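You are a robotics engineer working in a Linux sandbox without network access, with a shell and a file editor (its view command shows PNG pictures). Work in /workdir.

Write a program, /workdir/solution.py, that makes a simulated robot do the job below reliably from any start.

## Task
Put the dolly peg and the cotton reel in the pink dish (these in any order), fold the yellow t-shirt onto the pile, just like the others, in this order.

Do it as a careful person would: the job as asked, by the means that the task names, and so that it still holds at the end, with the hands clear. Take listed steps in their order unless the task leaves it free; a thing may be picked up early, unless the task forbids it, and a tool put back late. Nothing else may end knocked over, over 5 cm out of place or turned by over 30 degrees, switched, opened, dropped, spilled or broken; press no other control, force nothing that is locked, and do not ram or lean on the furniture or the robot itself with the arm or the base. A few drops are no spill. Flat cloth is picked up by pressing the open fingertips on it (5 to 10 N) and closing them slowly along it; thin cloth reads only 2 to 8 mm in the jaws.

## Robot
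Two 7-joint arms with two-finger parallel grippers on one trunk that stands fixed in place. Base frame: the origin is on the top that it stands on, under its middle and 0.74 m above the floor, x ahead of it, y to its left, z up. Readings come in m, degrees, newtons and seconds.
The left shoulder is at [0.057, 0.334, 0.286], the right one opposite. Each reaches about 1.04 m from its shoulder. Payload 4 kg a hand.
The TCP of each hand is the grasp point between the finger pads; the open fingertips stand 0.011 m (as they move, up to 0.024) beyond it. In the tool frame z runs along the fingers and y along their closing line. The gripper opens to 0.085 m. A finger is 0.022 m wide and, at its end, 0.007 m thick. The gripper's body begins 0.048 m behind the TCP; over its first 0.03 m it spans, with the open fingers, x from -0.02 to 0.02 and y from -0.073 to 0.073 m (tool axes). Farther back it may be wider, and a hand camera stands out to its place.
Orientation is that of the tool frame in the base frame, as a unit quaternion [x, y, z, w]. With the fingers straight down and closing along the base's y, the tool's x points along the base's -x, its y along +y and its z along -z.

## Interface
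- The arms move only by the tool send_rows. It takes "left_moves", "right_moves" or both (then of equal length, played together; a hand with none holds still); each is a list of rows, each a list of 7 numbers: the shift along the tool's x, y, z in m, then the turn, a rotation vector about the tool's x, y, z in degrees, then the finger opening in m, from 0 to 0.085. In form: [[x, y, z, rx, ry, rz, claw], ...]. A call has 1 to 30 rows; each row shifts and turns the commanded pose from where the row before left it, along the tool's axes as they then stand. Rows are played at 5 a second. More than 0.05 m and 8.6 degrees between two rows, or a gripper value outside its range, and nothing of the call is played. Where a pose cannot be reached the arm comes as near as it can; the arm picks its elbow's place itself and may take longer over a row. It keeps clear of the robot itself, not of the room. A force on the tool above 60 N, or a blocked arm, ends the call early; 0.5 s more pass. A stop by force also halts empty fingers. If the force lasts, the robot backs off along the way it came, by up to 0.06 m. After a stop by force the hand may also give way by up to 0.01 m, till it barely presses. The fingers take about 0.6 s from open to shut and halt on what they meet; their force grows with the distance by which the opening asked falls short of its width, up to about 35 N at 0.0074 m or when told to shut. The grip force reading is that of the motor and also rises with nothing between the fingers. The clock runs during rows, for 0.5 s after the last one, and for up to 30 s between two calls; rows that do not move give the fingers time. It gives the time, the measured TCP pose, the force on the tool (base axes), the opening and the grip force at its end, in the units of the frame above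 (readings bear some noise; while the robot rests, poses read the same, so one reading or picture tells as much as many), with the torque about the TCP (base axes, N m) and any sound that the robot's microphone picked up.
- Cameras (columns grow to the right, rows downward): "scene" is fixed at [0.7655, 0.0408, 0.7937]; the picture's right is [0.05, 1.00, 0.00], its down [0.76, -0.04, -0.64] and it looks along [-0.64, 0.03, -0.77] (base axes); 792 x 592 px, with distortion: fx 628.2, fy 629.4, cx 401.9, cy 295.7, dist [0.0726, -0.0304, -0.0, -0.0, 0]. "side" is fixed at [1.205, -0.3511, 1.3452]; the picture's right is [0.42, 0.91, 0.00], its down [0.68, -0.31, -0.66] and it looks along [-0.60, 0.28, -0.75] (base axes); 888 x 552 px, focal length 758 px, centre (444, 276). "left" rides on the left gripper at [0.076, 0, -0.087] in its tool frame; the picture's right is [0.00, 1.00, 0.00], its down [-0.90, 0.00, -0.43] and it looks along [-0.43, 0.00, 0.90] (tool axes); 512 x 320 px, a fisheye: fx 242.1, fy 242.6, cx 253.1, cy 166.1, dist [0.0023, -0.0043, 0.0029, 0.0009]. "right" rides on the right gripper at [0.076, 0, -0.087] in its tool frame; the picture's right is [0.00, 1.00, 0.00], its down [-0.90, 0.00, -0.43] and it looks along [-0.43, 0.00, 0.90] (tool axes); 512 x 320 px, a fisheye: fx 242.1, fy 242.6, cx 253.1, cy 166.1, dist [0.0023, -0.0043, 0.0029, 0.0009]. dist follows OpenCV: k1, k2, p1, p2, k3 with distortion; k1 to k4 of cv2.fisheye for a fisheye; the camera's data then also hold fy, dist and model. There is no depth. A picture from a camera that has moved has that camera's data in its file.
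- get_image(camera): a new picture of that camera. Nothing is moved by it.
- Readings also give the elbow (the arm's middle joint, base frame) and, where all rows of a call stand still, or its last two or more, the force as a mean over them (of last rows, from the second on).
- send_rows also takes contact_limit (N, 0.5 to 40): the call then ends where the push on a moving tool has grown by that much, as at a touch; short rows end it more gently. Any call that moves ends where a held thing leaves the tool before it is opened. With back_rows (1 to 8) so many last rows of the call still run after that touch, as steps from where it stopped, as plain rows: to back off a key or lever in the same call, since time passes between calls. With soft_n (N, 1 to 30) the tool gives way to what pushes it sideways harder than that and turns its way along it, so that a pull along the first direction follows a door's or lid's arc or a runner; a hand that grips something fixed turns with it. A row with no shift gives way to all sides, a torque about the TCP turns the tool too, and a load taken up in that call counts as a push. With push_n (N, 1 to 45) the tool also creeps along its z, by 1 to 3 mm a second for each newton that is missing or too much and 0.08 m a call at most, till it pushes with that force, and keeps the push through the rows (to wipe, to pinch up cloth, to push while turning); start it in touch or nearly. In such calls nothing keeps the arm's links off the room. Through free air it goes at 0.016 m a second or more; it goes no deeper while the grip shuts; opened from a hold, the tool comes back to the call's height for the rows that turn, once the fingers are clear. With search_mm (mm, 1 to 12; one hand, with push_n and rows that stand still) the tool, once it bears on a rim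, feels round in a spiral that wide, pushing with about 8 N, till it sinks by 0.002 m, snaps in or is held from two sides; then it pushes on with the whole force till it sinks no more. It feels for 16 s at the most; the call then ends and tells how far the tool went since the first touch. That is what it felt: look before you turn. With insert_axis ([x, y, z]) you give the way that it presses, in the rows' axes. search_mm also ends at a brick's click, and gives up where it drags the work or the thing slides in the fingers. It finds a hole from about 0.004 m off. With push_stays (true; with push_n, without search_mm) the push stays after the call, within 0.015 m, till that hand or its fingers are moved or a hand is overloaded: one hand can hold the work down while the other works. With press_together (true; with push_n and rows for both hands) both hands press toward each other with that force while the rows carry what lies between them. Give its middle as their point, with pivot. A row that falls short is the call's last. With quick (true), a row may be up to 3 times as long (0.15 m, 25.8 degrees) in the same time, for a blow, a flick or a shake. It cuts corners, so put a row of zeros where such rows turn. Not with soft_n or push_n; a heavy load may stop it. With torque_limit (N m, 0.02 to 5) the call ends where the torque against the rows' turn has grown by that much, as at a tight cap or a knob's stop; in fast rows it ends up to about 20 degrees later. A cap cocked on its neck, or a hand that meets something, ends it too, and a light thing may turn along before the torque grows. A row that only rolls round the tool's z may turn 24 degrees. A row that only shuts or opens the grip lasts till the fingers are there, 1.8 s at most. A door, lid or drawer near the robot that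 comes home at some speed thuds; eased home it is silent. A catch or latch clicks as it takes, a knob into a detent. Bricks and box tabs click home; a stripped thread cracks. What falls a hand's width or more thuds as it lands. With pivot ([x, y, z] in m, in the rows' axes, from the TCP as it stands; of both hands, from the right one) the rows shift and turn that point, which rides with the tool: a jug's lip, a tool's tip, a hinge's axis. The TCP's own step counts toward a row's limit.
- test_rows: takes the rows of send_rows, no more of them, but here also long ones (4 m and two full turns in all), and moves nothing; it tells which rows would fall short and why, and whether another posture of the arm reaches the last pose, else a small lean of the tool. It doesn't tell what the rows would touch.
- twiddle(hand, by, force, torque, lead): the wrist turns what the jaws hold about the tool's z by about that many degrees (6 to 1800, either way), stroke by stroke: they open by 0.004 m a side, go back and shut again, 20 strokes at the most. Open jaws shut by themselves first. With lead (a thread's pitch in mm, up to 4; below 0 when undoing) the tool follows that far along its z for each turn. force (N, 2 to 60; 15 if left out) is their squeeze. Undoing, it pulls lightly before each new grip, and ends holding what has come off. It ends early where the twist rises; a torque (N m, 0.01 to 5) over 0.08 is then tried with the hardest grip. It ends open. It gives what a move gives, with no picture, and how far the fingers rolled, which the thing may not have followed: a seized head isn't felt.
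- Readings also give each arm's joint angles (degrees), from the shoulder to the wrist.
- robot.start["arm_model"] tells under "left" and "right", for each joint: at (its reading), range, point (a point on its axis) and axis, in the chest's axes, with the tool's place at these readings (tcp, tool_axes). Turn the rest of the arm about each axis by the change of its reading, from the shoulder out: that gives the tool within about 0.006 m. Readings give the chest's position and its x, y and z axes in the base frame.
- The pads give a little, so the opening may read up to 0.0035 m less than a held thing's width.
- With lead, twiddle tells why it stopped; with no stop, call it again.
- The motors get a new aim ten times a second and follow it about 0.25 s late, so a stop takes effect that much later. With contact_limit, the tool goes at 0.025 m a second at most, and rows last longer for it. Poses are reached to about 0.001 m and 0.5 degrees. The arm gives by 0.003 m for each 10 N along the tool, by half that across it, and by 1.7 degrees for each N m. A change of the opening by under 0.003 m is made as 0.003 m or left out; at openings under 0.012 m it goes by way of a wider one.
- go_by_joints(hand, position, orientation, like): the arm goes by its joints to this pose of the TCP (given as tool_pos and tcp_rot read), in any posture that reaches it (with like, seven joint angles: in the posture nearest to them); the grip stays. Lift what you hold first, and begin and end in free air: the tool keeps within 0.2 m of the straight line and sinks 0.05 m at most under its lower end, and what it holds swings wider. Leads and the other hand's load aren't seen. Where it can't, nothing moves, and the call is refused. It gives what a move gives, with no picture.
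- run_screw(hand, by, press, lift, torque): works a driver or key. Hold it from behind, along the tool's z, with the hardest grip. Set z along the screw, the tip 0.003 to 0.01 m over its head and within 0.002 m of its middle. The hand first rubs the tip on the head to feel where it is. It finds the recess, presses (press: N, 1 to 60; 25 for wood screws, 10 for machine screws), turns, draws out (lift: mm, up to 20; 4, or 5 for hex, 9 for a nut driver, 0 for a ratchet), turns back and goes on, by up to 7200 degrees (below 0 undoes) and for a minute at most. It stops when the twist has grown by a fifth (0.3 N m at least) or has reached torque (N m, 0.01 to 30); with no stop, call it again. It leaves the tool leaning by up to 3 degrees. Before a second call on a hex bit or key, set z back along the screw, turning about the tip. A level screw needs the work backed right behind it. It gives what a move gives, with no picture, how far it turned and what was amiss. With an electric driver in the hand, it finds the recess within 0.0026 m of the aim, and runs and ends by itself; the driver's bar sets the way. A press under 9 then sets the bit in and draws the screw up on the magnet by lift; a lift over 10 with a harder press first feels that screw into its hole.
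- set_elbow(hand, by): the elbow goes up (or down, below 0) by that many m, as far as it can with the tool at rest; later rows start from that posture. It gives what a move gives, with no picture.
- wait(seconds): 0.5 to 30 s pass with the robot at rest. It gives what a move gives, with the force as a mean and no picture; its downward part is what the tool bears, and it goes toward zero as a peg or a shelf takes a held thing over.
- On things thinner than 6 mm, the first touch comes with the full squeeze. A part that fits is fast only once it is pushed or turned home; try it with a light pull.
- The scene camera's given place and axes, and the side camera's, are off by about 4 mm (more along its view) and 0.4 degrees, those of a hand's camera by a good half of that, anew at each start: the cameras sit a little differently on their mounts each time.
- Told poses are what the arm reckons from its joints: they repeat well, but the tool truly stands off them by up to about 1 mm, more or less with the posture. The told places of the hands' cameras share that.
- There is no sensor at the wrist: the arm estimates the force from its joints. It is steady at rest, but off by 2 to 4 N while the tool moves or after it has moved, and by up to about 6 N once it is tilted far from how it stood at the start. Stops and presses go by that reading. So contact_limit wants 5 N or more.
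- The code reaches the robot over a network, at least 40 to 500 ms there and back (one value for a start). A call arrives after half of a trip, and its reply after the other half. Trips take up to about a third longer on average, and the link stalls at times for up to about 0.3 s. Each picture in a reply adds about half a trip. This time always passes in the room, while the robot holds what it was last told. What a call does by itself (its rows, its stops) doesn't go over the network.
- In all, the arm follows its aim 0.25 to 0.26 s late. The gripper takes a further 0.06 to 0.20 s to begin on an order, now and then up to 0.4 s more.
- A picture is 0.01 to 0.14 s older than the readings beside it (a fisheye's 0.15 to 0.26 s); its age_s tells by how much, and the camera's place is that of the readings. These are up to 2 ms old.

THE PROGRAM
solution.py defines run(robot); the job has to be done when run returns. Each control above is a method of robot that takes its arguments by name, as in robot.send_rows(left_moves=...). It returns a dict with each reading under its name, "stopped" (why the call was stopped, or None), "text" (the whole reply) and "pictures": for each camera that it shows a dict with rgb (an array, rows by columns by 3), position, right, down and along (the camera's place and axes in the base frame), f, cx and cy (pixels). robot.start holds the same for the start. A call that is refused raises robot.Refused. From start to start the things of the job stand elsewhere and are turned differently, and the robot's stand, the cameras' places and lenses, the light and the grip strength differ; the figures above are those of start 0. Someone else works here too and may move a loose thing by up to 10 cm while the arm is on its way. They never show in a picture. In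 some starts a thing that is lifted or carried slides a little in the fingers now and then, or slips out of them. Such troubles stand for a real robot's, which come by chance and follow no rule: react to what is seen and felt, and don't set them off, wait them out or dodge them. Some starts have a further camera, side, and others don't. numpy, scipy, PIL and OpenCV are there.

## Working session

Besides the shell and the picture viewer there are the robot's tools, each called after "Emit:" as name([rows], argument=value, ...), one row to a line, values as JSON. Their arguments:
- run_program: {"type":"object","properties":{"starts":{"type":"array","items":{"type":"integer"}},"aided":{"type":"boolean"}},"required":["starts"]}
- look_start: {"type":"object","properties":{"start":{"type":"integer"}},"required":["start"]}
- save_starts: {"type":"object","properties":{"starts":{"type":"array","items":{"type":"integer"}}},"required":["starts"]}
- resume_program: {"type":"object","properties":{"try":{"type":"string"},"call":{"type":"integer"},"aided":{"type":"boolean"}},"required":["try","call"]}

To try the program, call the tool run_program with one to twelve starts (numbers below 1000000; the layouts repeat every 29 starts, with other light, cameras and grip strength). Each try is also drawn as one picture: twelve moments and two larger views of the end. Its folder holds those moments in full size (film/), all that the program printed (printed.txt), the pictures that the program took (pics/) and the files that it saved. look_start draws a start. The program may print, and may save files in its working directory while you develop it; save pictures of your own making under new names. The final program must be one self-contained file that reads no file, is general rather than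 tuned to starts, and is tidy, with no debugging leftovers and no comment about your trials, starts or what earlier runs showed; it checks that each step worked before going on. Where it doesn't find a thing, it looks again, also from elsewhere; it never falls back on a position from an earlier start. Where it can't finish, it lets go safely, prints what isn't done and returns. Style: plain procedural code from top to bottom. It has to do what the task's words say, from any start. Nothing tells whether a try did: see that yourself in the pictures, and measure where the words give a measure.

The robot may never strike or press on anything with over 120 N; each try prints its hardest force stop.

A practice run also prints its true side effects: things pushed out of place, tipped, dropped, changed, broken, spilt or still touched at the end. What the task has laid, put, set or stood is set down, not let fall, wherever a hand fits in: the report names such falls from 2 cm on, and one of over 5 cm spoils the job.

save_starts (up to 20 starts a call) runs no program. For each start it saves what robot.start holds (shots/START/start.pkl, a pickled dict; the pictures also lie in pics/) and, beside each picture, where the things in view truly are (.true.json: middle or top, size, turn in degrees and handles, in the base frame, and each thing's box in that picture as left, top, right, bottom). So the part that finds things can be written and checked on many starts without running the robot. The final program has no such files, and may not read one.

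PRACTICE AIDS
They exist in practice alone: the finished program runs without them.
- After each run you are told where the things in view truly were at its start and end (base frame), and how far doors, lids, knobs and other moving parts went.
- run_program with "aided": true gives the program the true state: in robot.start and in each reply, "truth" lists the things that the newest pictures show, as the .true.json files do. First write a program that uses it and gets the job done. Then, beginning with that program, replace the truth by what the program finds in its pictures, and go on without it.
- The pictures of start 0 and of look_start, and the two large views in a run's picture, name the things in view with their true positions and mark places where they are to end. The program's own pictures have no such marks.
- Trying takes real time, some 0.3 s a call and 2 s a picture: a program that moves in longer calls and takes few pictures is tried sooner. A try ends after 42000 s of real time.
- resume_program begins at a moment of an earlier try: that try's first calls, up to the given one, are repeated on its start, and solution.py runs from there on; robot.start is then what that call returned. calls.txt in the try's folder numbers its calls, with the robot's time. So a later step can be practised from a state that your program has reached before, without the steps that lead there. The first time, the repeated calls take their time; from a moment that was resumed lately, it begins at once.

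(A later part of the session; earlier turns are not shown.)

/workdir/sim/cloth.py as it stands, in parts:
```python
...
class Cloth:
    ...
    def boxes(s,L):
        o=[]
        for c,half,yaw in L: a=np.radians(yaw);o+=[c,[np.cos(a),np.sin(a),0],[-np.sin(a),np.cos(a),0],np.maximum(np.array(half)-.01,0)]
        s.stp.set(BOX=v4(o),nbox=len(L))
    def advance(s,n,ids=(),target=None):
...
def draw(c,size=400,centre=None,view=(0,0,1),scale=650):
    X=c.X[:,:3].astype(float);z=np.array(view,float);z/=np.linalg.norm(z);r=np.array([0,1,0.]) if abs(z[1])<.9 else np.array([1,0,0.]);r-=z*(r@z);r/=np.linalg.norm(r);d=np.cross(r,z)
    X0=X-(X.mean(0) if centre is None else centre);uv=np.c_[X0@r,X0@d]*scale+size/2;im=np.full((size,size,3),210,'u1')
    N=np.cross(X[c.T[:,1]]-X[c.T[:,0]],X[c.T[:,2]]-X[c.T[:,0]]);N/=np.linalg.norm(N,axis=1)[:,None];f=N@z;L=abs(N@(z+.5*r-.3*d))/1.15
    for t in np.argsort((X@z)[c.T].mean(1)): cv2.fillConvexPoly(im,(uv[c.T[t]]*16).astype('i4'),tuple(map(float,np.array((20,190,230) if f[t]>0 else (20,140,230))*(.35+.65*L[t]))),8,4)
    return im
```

View /workdir/tmp/a.png

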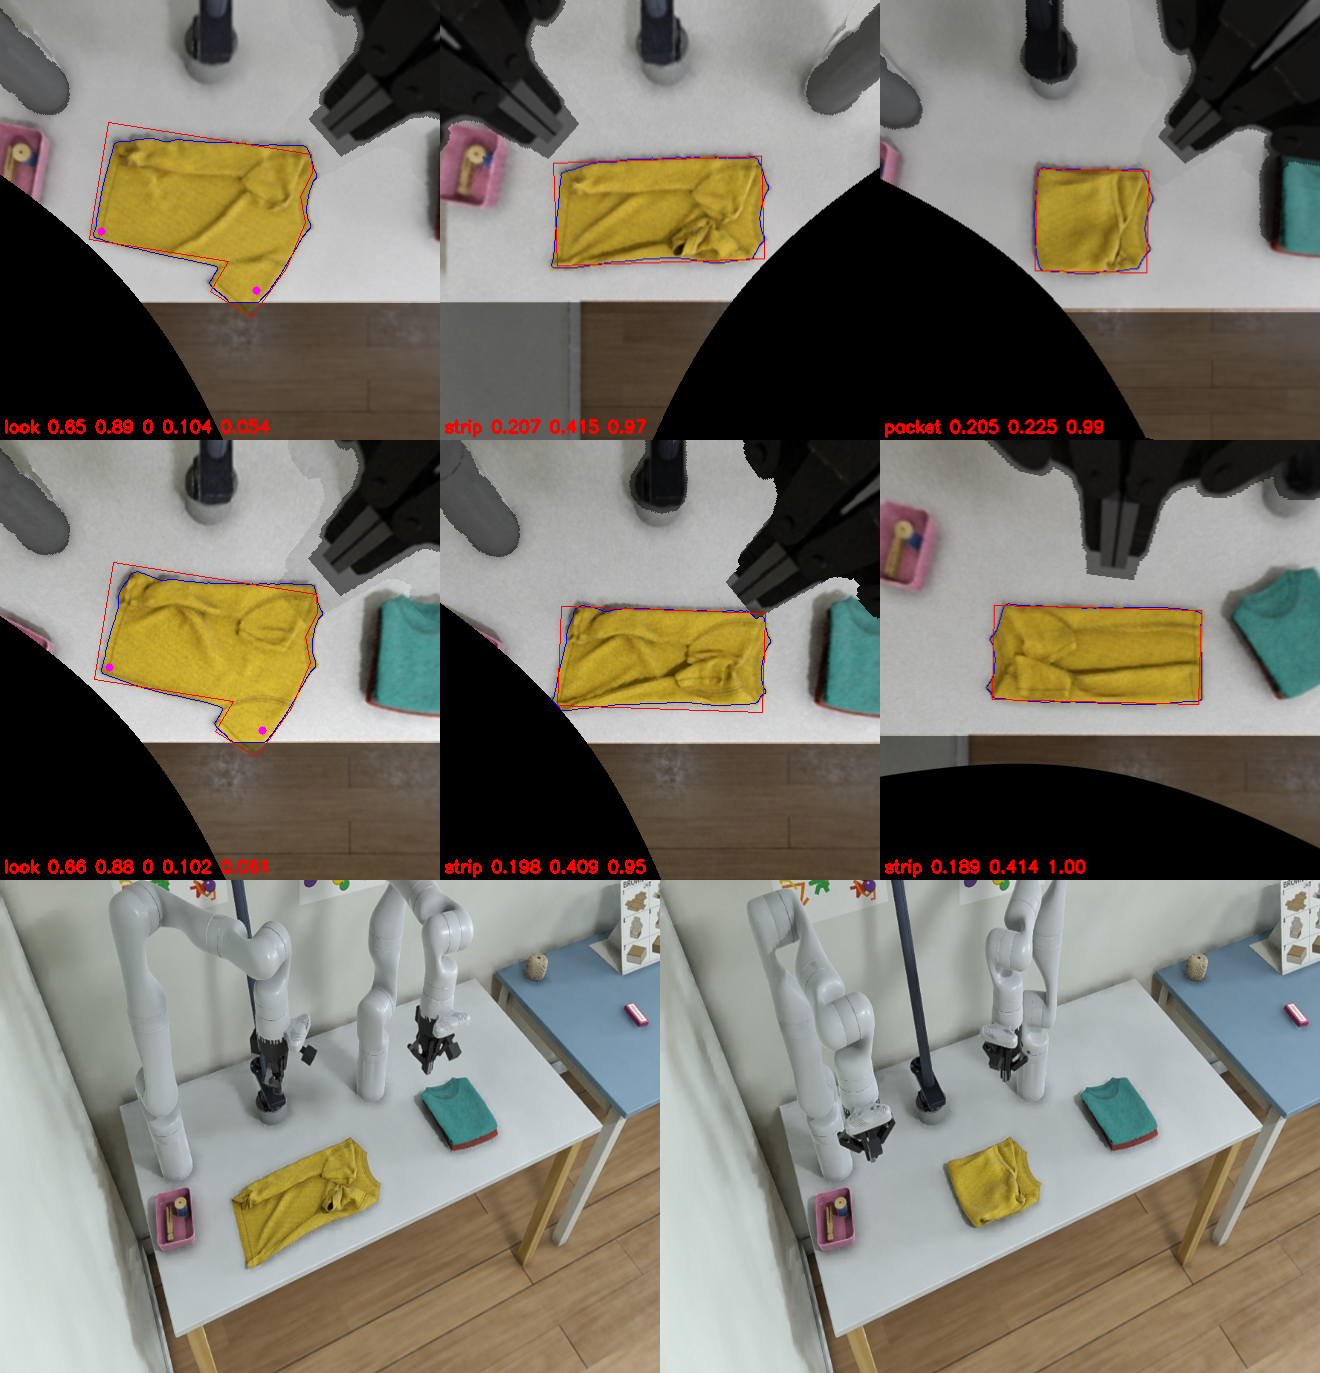

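```bash
cd /workdir/tmp; cat pin.py; python pin.py 012 2>&1 | tail -100 | cut -c1-200; for s in 0 2 7; do echo == $s; grep -A22 "^SHOW strip" ../runs/012_start$s/log.txt | cut -c1-220; done
```

```text
import sys,glob,re
for b in sys.argv[1].split(','):
  for run in sorted(glob.glob(f'/workdir/runs/{b}_start*')):
    L=open(run+'/log.txt').read().split('\n');calls=[]
    for l in L:
        m=re.match(r'(\d+) t=([\d.]+) real=(\d+) (\S+) (.*)',l)
        if m: calls.append([int(m[1]),float(m[2]),int(m[3]),m[4],m[5],[]])
        elif l.startswith('      ') and calls: calls[-1][5].append(l.strip())
    for a,c,n in zip(calls,calls[1:],calls[2:]):
        if 'push_n' in c[4]:
            z=lambda k:[re.findall(r'[-\d.]+',x)[:8] for x in k[5] if x[0] in 'lr']
            s=' | '.join(f"z {float(p[2])-.024:.3f}>{float(q[2])-.024:.3f} F{p[5]}>{q[5]} o{q[6]} g{q[7]} next o{r[6]}" for p,q,r in zip(z(a),z(c),z(n)+z(n)))
            print(run[-9:],c[0],c[3].split('/')[1][:10],f'dt {c[1]-a[1]:.1f} real {c[2]-a[2]}',s,[x[:80] for x in c[5] if x[0] in '#S'])
12_start0 83 draw_out dt 5.3 real 332 z 0.021>0.008 F1.4>7.1 o0.0035 g34.6 next o0.0035 []
12_start0 90 draw_out dt 3.3 real 222 z 0.009>0.005 F0.5>8.2 o0.0035 g34.7 next o0.0035 []
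12_start0 104 draw_out dt 3.9 real 133 z 0.012>0.003 F1.8>7.9 o0.0032 g35.0 next o0.0032 []
12_start0 110 draw_out dt 2.9 real 182 z 0.008>0.003 F-0.7>8.7 o0.0032 g34.4 next o0.0032 []
12_start0 123 lay_flat dt 3.7 real 241 z 0.008>0.002 F1.7>7.1 o0.0029 g20.9 next o0.0026 | z 0.010>0.005 F0.0>6.1 o0.0058 g22.7 next o0.0051 []
12_start0 137 fold_far_s dt 7.5 real 429 z 0.007>0.002 F1.2>8.7 o0.0016 g4.7 next o0.0013 | z 0.009>0.003 F-0.8>8.4 o0.0032 g34.9 next o0.0029 []
12_start0 147 fold_in_ha dt 11.5 real 578 z 0.013>0.005 F1.8>7.7 o0.0019 g12.4 next o0.0019 | z 0.013>0.003 F0.2>7.9 o0.0029 g5.4 next o0.0013 []
12_start0 158 put_on_pil dt 2.2 real 26 z 0.030>0.022 F2.1>2.7 o0.0 g27.6 next o0.0301 []
12_start1 71 draw_out dt 4.7 real 240 z 0.019>0.006 F1.3>7.0 o0.0064 g24.7 next o0.0048 []
12_start1 78 draw_out dt 2.5 real 164 z 0.007>0.004 F-1.0>7.0 o0.0064 g26.4 next o0.0048 []
12_start1 90 draw_out dt 4.1 real 162 z 0.011>0.003 F1.4>8.5 o0.0056 g28.3 next o0.0052 []
12_start1 96 draw_out dt 6.8 real 501 z 0.008>0.005 F-1.1>8.5 o0.0043 g13.7 next o0.0052 []
12_start1 107 lay_flat dt 7.2 real 519 z 0.008>0.003 F-0.2>8.7 o0.0028 g7.6 next o0.0028 | z 0.011>0.003 F-0.7>8.1 o0.0041 g30.0 next o0.0041 []
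12_start1 121 fold_far_s dt 8.1 real 423 z 0.011>0.006 F1.6>8.7 o0.0043 g14.1 next o0.0043 | z 0.010>0.005 F-0.2>8.7 o0.0036 g25.9 next o0.0036 []
12_start1 131 lay_flat dt 6.8 real 421 z 0.010>0.004 F0.1>6.0 o0.0041 g12.8 next o0.0036 | z 0.009>0.005 F-0.8>8.2 o0.0043 g29.4 next o0.0041 ['# stops so far: 1, the hardest at 98 N']
12_start1 145 lay_flat dt 8.0 real 257 z 0.007>0.003 F2.0>8.7 o0.0024 g26.5 next o0.0024 | z 0.008>0.002 F-1.0>7.8 o0.0032 g8.3 next o0.0028 ['# stops so far: 1, the hardest at 98 N']
2_start10 71 draw_out dt 4.7 real 296 z 0.020>0.012 F2.6>9.4 o0.0048 g26.5 next o0.0044 []
2_start10 77 draw_out dt 11.7 real 679 z 0.007>0.002 F0.7>7.4 o0.004 g6.5 next o0.0044 []
2_start10 88 draw_out dt 7.7 real 208 z 0.014>0.004 F1.1>9.1 o0.004 g26.8 next o0.004 []
2_start10 94 draw_out dt 3.0 real 196 z 0.009>0.003 F0.4>8.5 o0.004 g26.7 next o0.004 []
2_start10 103 lay_flat dt 7.4 real 537 z 0.009>0.002 F1.1>8.1 o0.0029 g5.9 next o0.0029 | z 0.009>0.002 F-0.3>8.8 o0.0059 g11.7 next o0.0053 []
2_start10 115 lay_flat dt 7.6 real 365 z 0.008>0.002 F1.3>8.5 o0.0035 g10.0 next o0.0035 | z 0.007>0.002 F-1.1>7.7 o0.004 g8.0 next o0.004 []
2_start10 127 lay_flat dt 7.5 real 333 z 0.008>0.003 F0.5>8.0 o0.0044 g9.0 next o0.0035 | z 0.009>0.002 F-1.2>7.9 o0.004 g10.0 next o0.0035 []
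2_start10 141 fold_far_s dt 7.9 real 319 z 0.008>0.002 F3.1>8.3 o0.0035 g8.8 next o0.0035 | z 0.006>0.002 F0.6>7.5 o0.0035 g27.3 next o0.0035 []
2_start12 100 draw_out dt 5.5 real 347 z 0.019>0.008 F1.8>8.1 o0.004 g32.1 next o0.004 ['# hardest press of base, trunk or arm so far: 90 N', '# stops so far: 2']
2_start12 108 draw_out dt 2.4 real 152 z 0.008>0.003 F-2.2>8.5 o0.0048 g20.4 next o0.004 ['# hardest press of base, trunk or arm so far: 90 N', '# stops so far: 2']
2_start12 121 lay_flat dt 4.1 real 191 z 0.011>0.006 F3.3>8.5 o0.0048 g21.3 next o0.0043 | z 0.009>0.003 F0.3>9.1 o0.0048 g22.3 next o0.0048 ['# hardest press of base, trunk or arm so far: 90 N', '# s
2_start12 147 draw_out dt 3.7 real 356 z 0.012>0.006 F0.9>7.7 o0.0048 g32.0 next o0.0048 ['# hardest press of base, trunk or arm so far: 90 N', '# stops so far: 6']
2_start12 159 draw_out dt 2.0 real 153 z 0.222>0.214 F-1.2>2.2 o0.0 g25.4 next o0.0048 ['# the right upper arm leant on something, up to 17 N', '# hardest press of base, trunk or arm so far: 90 N', '#
2_start12 175 draw_out dt 3.6 real 174 z 0.012>0.003 F0.7>7.0 o0.0043 g23.6 next o0.0043 ['# hardest press of base, trunk or arm so far: 90 N', '# stops so far: 12']
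2_start12 188 draw_out dt 1.8 real 95 z 0.147>0.141 F0.4>1.2 o0.0 g25.6 next o0.004 ['# hardest press of base, trunk or arm so far: 90 N', '# stops so far: 14']
2_start12 204 draw_out dt 1.9 real 7 z 0.092>0.090 F1.9>2.7 o0.0 g25.6 next o0.03 ['# hardest press of base, trunk or arm so far: 90 N', '# stops so far: 16']
2_start12 221 draw_out dt 3.6 real 124 z 0.013>0.004 F0.1>8.3 o0.0048 g31.7 next o0.0043 ['# hardest press of base, trunk or arm so far: 90 N', '# stops so far: 17']
2_start12 233 draw_out dt 7.2 real 304 z 0.011>0.004 F0.8>9.9 o0.0029 g14.9 next o0.004 ['# hardest press of base, trunk or arm so far: 90 N', '# stops so far: 17']
2_start13 70 draw_out dt 3.4 real 125 z 0.018>0.010 F0.9>7.4 o0.0044 g36.7 next o0.0044 []
2_start13 76 draw_out dt 4.0 real 228 z 0.009>0.005 F2.3>9.3 o0.0044 g36.6 next o0.0041 []
2_start13 87 lay_flat dt 11.8 real 571 z 0.009>0.003 F-0.1>7.8 o0.0024 g5.3 next o0.0024 | z 0.011>0.002 F1.2>10.0 o0.0044 g36.9 next o0.0044 []
2_start13 102 draw_out dt 2.8 real 211 z 0.010>0.010 F1.6>7.2 o0.0041 g36.8 next o0.0036 []
2_start13 108 draw_out dt 2.8 real 224 z 0.008>0.003 F-1.3>8.7 o0.0036 g36.6 next o0.0036 []
2_start13 119 lay_flat dt 7.4 real 393 z 0.010>0.003 F0.8>7.8 o0.0036 g8.5 next o0.0032 | z 0.011>0.005 F1.3>9.1 o0.006 g20.3 next o0.0053 []
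2_start13 133 lay_flat dt 11.2 real 434 z 0.008>0.002 F1.4>8.7 o0.0012 g2.6 next o0.0003 | z 0.009>0.003 F-0.4>8.0 o0.0032 g5.8 next o0.0015 []
2_start13 146 draw_out dt 7.8 real 250 z 0.014>0.003 F-0.4>7.9 o0.0032 g11.2 next o0.0027 []
12_start2 68 draw_out dt 4.4 real 180 z 0.019>0.007 F0.4>8.0 o0.0064 g17.5 next o0.0052 []
12_start2 74 draw_out dt 4.4 real 240 z 0.009>0.002 F1.3>7.6 o0.0032 g29.6 next o0.0032 []
12_start2 84 draw_out dt 3.3 real 130 z 0.013>0.004 F1.4>5.2 o0.0032 g28.7 next o0.0032 []
12_start2 90 draw_out dt 4.1 real 152 z 0.007>0.002 F0.7>7.9 o0.0044 g17.9 next o0.0036 []
12_start2 100 lay_flat dt 6.9 real 405 z 0.008>0.003 F1.2>7.3 o0.0028 g13.5 next o0.0028 | z 0.008>0.002 F0.2>7.3 o0.0028 g6.9 next o0.0028 []
12_start2 131 lay_flat dt 3.9 real 199 z 0.008>0.004 F0.0>8.1 o0.0052 g17.6 next o0.0048 | z 0.010>0.003 F0.9>6.6 o0.0036 g28.9 next o0.0036 []
12_start2 143 lay_flat dt 7.3 real 448 z 0.008>0.002 F0.5>7.7 o0.0028 g13.0 next o0.0024 | z 0.007>0.002 F1.1>8.1 o0.0024 g11.0 next o0.0024 []
12_start2 155 fold_far_s dt 7.4 real 199 z 0.005>0.002 F0.8>8.0 o0.0028 g13.8 next o0.0028 | z 0.008>0.002 F-0.6>6.7 o0.0024 g10.7 next o0.0024 []
12_start2 163 fold_in_ha dt 11.2 real 443 z 0.010>0.004 F-1.2>7.4 o0.004 g29.0 next o0.0036 | z 0.013>0.005 F0.7>7.7 o0.0024 g3.3 next o0.002 []
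2_start22 72 draw_out dt 7.8 real 507 z 0.019>0.009 F0.2>7.9 o0.0073 g9.6 next o0.0068 []
2_start22 79 draw_out dt 3.7 real 302 z 0.008>0.004 F2.4>8.2 o0.0035 g21.0 next o0.0064 []
2_start22 92 lay_flat dt 7.7 real 303 z 0.007>0.002 F0.3>8.4 o0.0033 g9.6 next o0.0029 | z 0.010>0.004 F0.4>7.4 o0.0064 g11.5 next o0.0059 []
2_start22 107 draw_out dt 3.4 real 215 z 0.009>0.003 F0.9>7.0 o0.0048 g20.4 next o0.0044 []
2_start22 113 draw_out dt 2.7 real 185 z 0.007>0.002 F1.1>9.3 o0.004 g20.9 next o0.0044 []
2_start22 126 lay_flat dt 8.2 real 469 z 0.010>0.005 F1.3>9.1 o0.0035 g21.0 next o0.0033 | z 0.010>0.003 F-0.3>8.0 o0.0029 g8.3 next o0.0029 []
2_start22 140 lay_flat dt 7.6 real 314 z 0.008>0.004 F-0.1>7.6 o0.0048 g5.3 next o0.004 | z 0.008>0.002 F0.2>8.2 o0.0033 g20.9 next o0.0033 []
12_start3 160 draw_out dt 5.0 real 292 z 0.020>0.008 F-0.5>6.9 o0.0035 g34.3 next o0.0032 []
12_start3 167 draw_out dt 7.4 real 429 z 0.008>0.004 F0.7>7.8 o0.0038 g7.5 next o0.0032 []
12_start3 180 lay_flat dt 3.7 real 324 z 0.011>0.009 F2.2>6.2 o0.0059 g26.2 next o0.0056 | z 0.010>0.005 F0.9>8.5 o0.0046 g34.9 next o0.0038 []
12_start3 195 draw_out dt 3.4 real 163 z 0.011>0.002 F-0.1>8.2 o0.0038 g23.7 next o0.0038 []
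12_start3 201 draw_out dt 3.6 real 249 z 0.008>0.005 F2.3>8.4 o0.0038 g34.5 next o0.0038 []
12_start3 214 lay_flat dt 7.5 real 429 z 0.008>0.002 F0.1>8.1 o0.0024 g14.9 next o0.0024 | z 0.012>0.006 F-0.2>8.1 o0.0049 g35.0 next o0.0046 []
12_start3 228 lay_flat dt 7.7 real 292 z 0.011>0.006 F-1.4>9.1 o0.0038 g34.6 next o0.0035 | z 0.011>0.011 F3.5>8.9 o0.0077 g18.1 next o0.0066 []
12_start5 76 draw_out dt 3.9 real 217 z 0.020>0.007 F-0.1>7.9 o0.0048 g23.7 next o0.0044 []
12_start5 83 draw_out dt 2.8 real 176 z 0.008>0.003 F0.4>7.3 o0.0048 g22.4 next o0.0044 []
12_start5 97 draw_out dt 3.9 real 143 z 0.012>0.003 F0.3>7.0 o0.0041 g37.6 next o0.0041 []
12_start5 103 draw_out dt 3.3 real 220 z 0.008>0.002 F0.4>7.5 o0.0024 g23.9 next o0.0041 []
12_start5 116 lay_flat dt 7.2 real 529 z 0.007>0.002 F-0.5>8.0 o0.0036 g22.8 next o0.0032 | z 0.010>0.003 F0.2>9.3 o0.0041 g10.4 next o0.0041 []
12_start5 130 lay_flat dt 7.3 real 519 z 0.010>0.005 F-2.3>7.7 o0.0036 g37.8 next o0.0032 | z 0.010>0.006 F0.1>8.4 o0.0071 g20.7 next o0.0068 []
12_start5 144 lay_flat dt 3.8 real 243 z 0.008>0.002 F-1.1>7.1 o0.0032 g37.5 next o0.0027 | z 0.008>0.002 F-0.2>8.5 o0.0027 g38.1 next o0.0027 []
12_start5 160 lay_flat dt 7.4 real 263 z 0.007>0.002 F0.1>9.2 o0.0024 g16.5 next o0.002 | z 0.007>0.001 F-0.4>7.7 o0.0036 g23.9 next o0.0032 []
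12_start6 70 draw_out dt 7.7 real 552 z 0.018>0.009 F1.3>7.9 o0.0059 g18.4 next o0.0049 []
12_start6 77 draw_out dt 3.6 real 288 z 0.009>0.003 F-0.1>7.5 o0.0035 g29.2 next o0.0049 []
12_start6 90 lay_flat dt 3.4 real 122 z 0.010>0.002 F0.3>8.1 o0.0049 g33.1 next o0.0043 | z 0.007>0.002 F-2.0>7.9 o0.0035 g28.3 next o0.0035 []
12_start6 104 lay_flat dt 7.2 real 626 z 0.009>0.004 F-0.5>8.1 o0.0035 g41.9 next o0.0035 | z 0.009>0.002 F-0.3>7.0 o0.0027 g6.5 next o0.0027 []
12_start6 118 lay_flat dt 3.5 real 181 z 0.009>0.003 F-0.5>6.9 o0.0041 g28.7 next o0.0035 | z 0.009>0.002 F-0.4>6.3 o0.0035 g27.2 next o0.0035 []
12_start6 149 lay_flat dt 11.6 real 454 z 0.007>0.002 F-0.8>8.2 o0.0019 g10.4 next o0.0019 | z 0.007>0.002 F-1.8>8.7 o0.0035 g11.2 next o0.0035 ['# hardest press of base, trunk or arm so far: 51 N', '
12_start7 83 draw_out dt 4.0 real 274 z 0.018>0.009 F0.3>8.1 o0.0045 g41.8 next o0.0045 []
12_start7 89 draw_out dt 8.6 real 661 z 0.007>0.003 F2.0>8.2 o0.0045 g11.1 next o0.0038 []
12_start7 103 draw_out dt 7.4 real 243 z 0.011>0.002 F0.8>8.1 o0.0035 g16.1 next o0.0035 []
12_start7 109 draw_out dt 3.3 real 213 z 0.006>0.002 F-0.2>7.3 o0.0032 g41.7 next o0.0035 []
12_start7 122 lay_flat dt 3.6 real 234 z 0.006>0.003 F0.4>8.7 o0.0029 g41.9 next o0.0029 | z 0.010>0.005 F-0.5>8.1 o0.0038 g41.7 next o0.0038 []
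12_start7 136 fold_far_s dt 11.8 real 619 z 0.008>0.003 F-0.6>7.6 o0.0026 g5.9 next o0.0026 | z 0.009>0.002 F2.1>7.9 o0.0035 g11.5 next o0.0035 []
12_start7 148 fold_in_ha dt 7.5 real 483 z 0.013>0.004 F0.0>7.7 o0.0006 g0.2 next o0.0301 | z 0.008>0.004 F0.7>8.9 o0.0038 g41.6 next o0.0301 []
12_start9 72 draw_out dt 4.7 real 311 z 0.019>0.009 F0.5>7.5 o0.004 g37.6 next o0.004 []
12_start9 79 draw_out dt 7.5 real 589 z 0.008>0.003 F1.0>8.4 o0.0036 g6.4 next o0.004 []
12_start9 92 lay_flat dt 3.7 real 138 z 0.009>0.003 F0.4>8.6 o0.004 g25.6 next o0.0036 | z 0.009>0.003 F-0.6>7.8 o0.0036 g24.8 next o0.0036 []
12_start9 106 lay_flat dt 7.5 real 589 z 0.007>0.004 F-0.3>8.5 o0.0047 g22.1 next o0.0043 | z 0.008>0.002 F-0.3>9.5 o0.0036 g7.2 next o0.0036 []
12_start9 135 lay_flat dt 8.9 real 633 z 0.012>0.009 F1.6>8.8 o0.0036 g11.6 next o0.0036 | z 0.009>0.005 F0.5>7.6 o0.0036 g37.1 next o0.0036 []
12_start9 149 lay_flat dt 7.7 real 280 z 0.007>0.003 F1.7>8.4 o0.0036 g38.2 next o0.0036 | z 0.008>0.002 F-0.5>9.1 o0.004 g13.3 next o0.0036 []
== 0
SHOW strip 0.207 0.415 0.97 {'centre': [0.306, 0.006, 0.008], 'own_corners': [[0.426, -0.231, 0.003], [0.276, -0.187, 0.008], [0.326, 0.138, 0.008], [0.35, 0.062, 0.018]], 'neck': [0.311, 0.197, 0.002], 'lies_open': 0.59
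pair 0.22 left [ 0.253 -0.196  0.012 -3.108  0.07   0.002] -> [ 0.232  0.134  0.028 -3.108] right [ 0.397 -0.209  0.012  0.034  0.     0.   ] -> [0.376 0.139 0.028 0.034]
146 t=304.1 real=6415 pinch/fold_in_half/shirt {'left_moves': 30, 'right_moves': 30}
      l [0.2492, -0.1952, 0.0372] F[-0.4, 0.5, 1.8] o0.04 g0.1 q[45, 64, -56, 82, 60, 66, 66]
      r [0.3964, -0.2115, 0.0372] F[-0.8, 0.5, 0.2] o0.04 g0.0 q[52, 41, 46, 124, -51, 37, 33]
147 t=315.6 real=6993 pinch/fold_in_half/shirt {'left_moves': 4, 'right_moves': 4, 'push_n': 8}
      l [0.25, -0.1955, 0.0285] F[0.0, 2.3, 7.7] o0.0019 g12.4 q[45, 65, -56, 81, 60, 66, 66]
      r [0.3971, -0.2115, 0.0267] F[-0.1, -0.4, 7.9] o0.0029 g5.4 q[50, 42, 44, 124, -53, 35, 35]
148 t=323.7 real=7443 carry/fold_in_half/shirt {'left_moves': 14, 'right_moves': 14}
      l [0.2333, 0.1324, 0.047] F[-0.2, 0.5, 1.9] o0.0019 g12.3 q[37, 29, -15, 136, 20, 21, 109]
      r [0.3783, 0.1365, 0.0489] F[-0.5, -0.5, 0.5] o0.0013 g35.3 q[73, 55, 41, 82, -48, 62, -16]
STEP fold_in_half True
149 t=325.9 real=7569 let_go/put_down/shirt {'left_moves': 1, 'right_moves': 1}
      l [0.2334, 0.1312, 0.0466] F[0.2, 1.0, 1.7] o0.0301 g0.0 q[38, 29, -15, 136, 20, 21, 108]
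      r [0.378, 0.1362, 0.0485] F[-0.3, -0.1, 0.1] o0.0304 g0.1 q[73, 55, 41, 82, -48, 62, -16]
150 t=327.2 real=7618 let_go/put_down/shirt {'left_moves': 3, 'right_moves': 3}
      l [0.2347, 0.1291, 0.1571] F[-0.1, 0.0, 0.4] o0.0301 g0.1 q[27, 12, -26, 127, 8, 46, 121]
      r [0.3823, 0.1319, 0.1592] F[-0.6, 0.8, -0.9] o0.0304 g0.0 q[74, 47, 46, 76, -42, 74, -22]
151 t=332.3 real=7640 look_over/put_on_pile/shirt {'left_moves': 18, 'right_moves': 18}
      l [0.312, 0.087, 0.3236] F[0.0, 0.0, 0.5] o0.0 g28.4 q[34, 7, -11, 96, 1, 77, -1]
      r [0.3803, -0.2588, 0.3836] F[0.3, -0.4, 0.3] o0.0 g25.9 q[75, 1, 65, 92, -1, 88, -10]
152 t=0.0 real=7643 take_picture/look_over/put_on_pile/shirt {'camera': 'left'}
153 t=334.5 real=7650 look_over/put_on_pile/shirt {'left_moves': 2, 'right_moves': 2}
== 2
SHOW strip 0.189 0.414 1.00 {'centre': [0.336, -0.4, 0.007], 'own_corners': [[0.275, -0.176, 0.011], [0.35, -0.182, 0.018], [0.402, -0.542, 0.02], [0.345, -0.521, 0.005]], 'neck': [0.347, -0.593, 0.002], 'lies_open': 0.5
pair 0.36 right [ 0.401 -0.183  0.012 -0.025 -0.14   0.003] -> [ 0.395 -0.527  0.028 -0.025] left [ 0.269 -0.183  0.012 -3.166 -0.     0.   ] -> [ 0.263 -0.524  0.028 -3.166]
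162 t=338.9 real=8336 pinch/fold_in_half/shirt {'right_moves': 26, 'left_moves': 26}
      l [0.2689, -0.1832, 0.0341] F[-0.2, -0.5, -1.2] o0.04 g0.1 q[36, 74, -75, 81, 72, 78, 69]
      r [0.4055, -0.1825, 0.037] F[1.0, 1.6, 0.7] o0.04 g0.0 q[-6, 46, -40, 111, 35, 44, -56]
163 t=350.1 real=8779 pinch/fold_in_half/shirt {'right_moves': 4, 'left_moves': 4, 'push_n': 8}
      l [0.2695, -0.1846, 0.028] F[-1.2, -2.5, 7.4] o0.004 g29.0 q[36, 75, -74, 81, 72, 77, 68]
      r [0.4043, -0.1828, 0.0286] F[0.3, -1.0, 7.7] o0.0024 g3.3 q[-5, 46, -38, 112, 36, 42, -57]
164 t=354.1 real=8916 carry/fold_in_half/shirt {'right_moves': 13, 'left_moves': 13}
      l [0.2631, -0.5093, 0.0383] F[0.7, 0.0, 2.7] o0.0036 g28.3 q[59, 86, -76, 36, 79, 51, 87]
      r [0.3926, -0.5271, 0.0468] F[0.9, 0.3, 0.8] o0.002 g2.5 q[-59, 40, -37, 120, 44, 31, -11]
STEP fold_in_half True
Traceback (most recent call last):
  File "solution.py", line 1266, in run
    try: _run(SPY)
         ~~~~^^^^^
  File "solution.py", line 1208, in run
    shirt(robot)
    ~~~~~^^^^^^^
  File "solution.py", line 1215, in shirt
    if step is not fold_sides: put_down(robot)
                               ~~~~~~~~^^^^^^^
  File "solution.py", line 871, in put_down
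== 7
SHOW strip 0.198 0.409 0.95 {'centre': [0.317, 0.021, 0.008], 'own_corners': [[0.416, -0.213, 0.009], [0.277, -0.17, 0.017], [0.348, 0.153, 0.009], [0.365, 0.117, 0.027]], 'neck': [0.335, 0.213, 0.002], 'lies_open': 0.54
pair 0.25 left [ 0.386  0.197  0.012 -0.031 -0.14   0.004] -> [ 0.384 -0.142  0.028 -0.031] right [ 0.255  0.199  0.012  3.111 -0.     0.   ] -> [ 0.252 -0.138  0.028  3.111]
147 t=311.4 real=7265 pinch/fold_in_half/shirt {'left_moves': 29, 'right_moves': 29}
      l [0.3893, 0.1961, 0.0371] F[-1.7, -0.2, 0.0] o0.04 g0.1 q[9, 38, -15, 115, 11, 36, -28]
      r [0.2555, 0.1975, 0.0322] F[0.4, 1.8, 0.7] o0.04 g0.1 q[55, 55, -28, 79, 29, 54, 88]
148 t=318.9 real=7748 pinch/fold_in_half/shirt {'left_moves': 4, 'right_moves': 4, 'push_n': 8}
      l [0.3885, 0.1957, 0.0282] F[-1.1, 0.7, 7.7] o0.0006 g0.2 q[10, 39, -14, 116, 11, 34, -29]
      r [0.257, 0.1983, 0.0282] F[0.3, 1.4, 8.9] o0.0038 g41.6 q[55, 56, -28, 79, 30, 53, 87]
STEP fold_in_half False
149 t=321.2 real=7836 let_go/put_down/shirt {'left_moves': 1, 'right_moves': 1}
      l [0.3885, 0.1953, 0.0293] F[0.1, 0.6, 0.3] o0.0301 g0.1 q[10, 39, -14, 116, 11, 34, -29]
      r [0.2572, 0.1988, 0.0292] F[0.0, 2.4, 0.6] o0.0301 g0.0 q[55, 56, -28, 79, 29, 53, 88]
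150 t=323.3 real=7866 let_go/put_down/shirt {'left_moves': 3, 'right_moves': 3}
      l [0.3934, 0.1961, 0.1355] F[-2.2, -0.7, -1.7] o0.0301 g0.0 q[7, 27, -18, 110, 6, 52, -25]
      r [0.2556, 0.1971, 0.1329] F[0.0, 2.1, -0.2] o0.0301 g0.1 q[54, 47, -32, 75, 26, 65, 90]
151 t=0.0 real=7868 show/shirt {'camera': 'scene'}
SHOW failed {'centre': [0.317, 0.028, 0.008], 'own_corners': [[0.416, -0.208, 0.008], [0.274, -0.159, 0.017], [0.348, 0.16, 0.008], [0.365, 0.124, 0.026]], 'neck': [0.333, 0.217, 0.002], 'lies_open': 0.55, 'top_z': 0.034
```

```bash
cd /workdir/sim; cat > t3.py <<'E'
import sys,time,numpy as np,cv2
sys.path[:0]=['/workdir/sim','/workdir/tmp']
from cloth import *
mode=sys.argv[1];C=float(sys.argv[2])
def roll(s,z,at,r):
    a=np.clip((s-at)/r,0,np.pi);rest=np.maximum(s-at-np.pi*r,0);R=r-z
    return np.where(s>at,at+R*np.sin(a)-rest,s),np.where(s>at,r-R*np.cos(a),z)
c=Cloth(C,.6,.6);U=c.U
c.boxes([([0,0,-.02],[2,2,.02],0),([.5,0,.021],[.1085,.088,.021],0)])
u,v=U[:,0].copy(),U[:,1].copy();z=0*u
u,z=roll(u,z,.083,.004);u,z=roll(-u,z,.08,.0075)
v,z=roll(v,z,.17 if mode=='sling' else .198,.019)
c.X[:,0]=v;c.X[:,1]=u;c.X[:,2]=z+.002;c.advance(400)
F=[]
def snap():
    m=c.X[:,:3].mean(0);F.append(np.vstack([draw(c,230,m,(0,-1,.1),650),draw(c,230,m,(1,0,.1),650),draw(c,230,m,(-1,0,.1),650),draw(c,230,m,(0.01,0,1),650)]))
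snap();X=c.X[:,:3].astype(float)
if mode=='sling':
    at=.235;ids=np.where((abs(abs(U[:,0])-.06)<.013)&(abs(U[:,1]-at)<.011))[0];d=at+.0
    b=U[ids,1]-at
    loc=np.c_[b*.3*-1,X[ids,1],.011-abs(b)];p=np.array([X[ids,0].mean(),0,.012])
    L=.225
    path=[(p[0]-.03,.08),(p[0]-.1,.2),(p[0]-.15,.32),(.3,.32),(.5+.1085+.02,.32),(.5+.1085+.02,.255),(.55,.24),(.48,.19),(.43,.125),(.5-.1085+.01,.062)]
    path=[(p[0]-.03,.08),(p[0]-.1,.2),(p[0]-.15,.32),(.2,.32),(.5-.1085-.02,.32),(.5-.1085-.02,.255),(.45,.24),(.52,.19),(.57,.125),(.5+.1085-.01,.062)]
    # flip: collar half must end on top -> lay towards -x
    path=[(p[0]-.03,.08),(p[0]-.1,.2),(p[0]-.15,.32),(.3,.32),(.5+.1085+.02,.32),(.5+.1085+.02,.255),(.55,.24),(.48,.19),(.43,.125),(.5-.1085+.01,.062)]
else:
    win=(abs(abs(X[:,1])-.06)<.013)&(X[:,0]<.056)
    if mode=='flap': win&=~((abs(U[:,0])<.083)&(U[:,1]<.2))
    ids=np.where(win)[0];b=X[ids,0]-.028
    lay=np.minimum(X[ids,2],.02)
    loc=np.c_[b*.15+np.sign(b)*lay*.25,X[ids,1],.028-abs(b)+lay*.3];p=np.array([.028,0,.004])
    path=[(.05,.08),(.12,.18),(.17,.27),(.3,.27),(.5-.1085-.03,.27),(.5-.1085-.03,.185),(.43,.165),(.49,.127),(.53,.082),(.5+.1085-.056,.062)]
c.advance(200,ids,p+loc);snap()
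for k,(x,z) in enumerate(path):
    q=np.array([x,0,z]);n=int(max(np.linalg.norm(q-p)/.15,.3)/.004);c.advance(n,ids,q+loc);p=q
    if k in(1,2,4,6,8,9): snap()
c.advance(400);snap();print(mode,C,c.X[:,:3].min(0),c.X[:,:3].max(0))
cv2.imwrite(f'../tmp/t3_{mode}_{C}.png',np.hstack(F))
E
(python t3.py sling .024 & python t3.py sling .017 ; wait; python t3.py all .024 & python t3.py flap .024; wait); cd ../tmp; python -c "
import cv2,numpy as np
cv2.imwrite('a.png',np.vstack([cv2.imread(f't3_{m}.png') for m in ('sling_0.024','sling_0.017')]))
cv2.imwrite('b.png',np.vstack([cv2.imread(f't3_{m}.png') for m in ('all_0.024','flap_0.024')]))"
```

```text
sling 0.024 [ 0.37732503 -0.14536722  0.002     ] [0.62606204 0.13999642 0.10739502]
sling 0.017 [ 0.3653815  -0.13780549  0.002     ] [0.62083066 0.16628696 0.08828706]
flap 0.024 [ 0.39786395 -0.09690184  0.04077414] [0.6125231  0.10350281 0.08546741]
all 0.024 [ 0.3977768  -0.09797528  0.04120848] [0.59864783 0.08732192 0.10263052]
```

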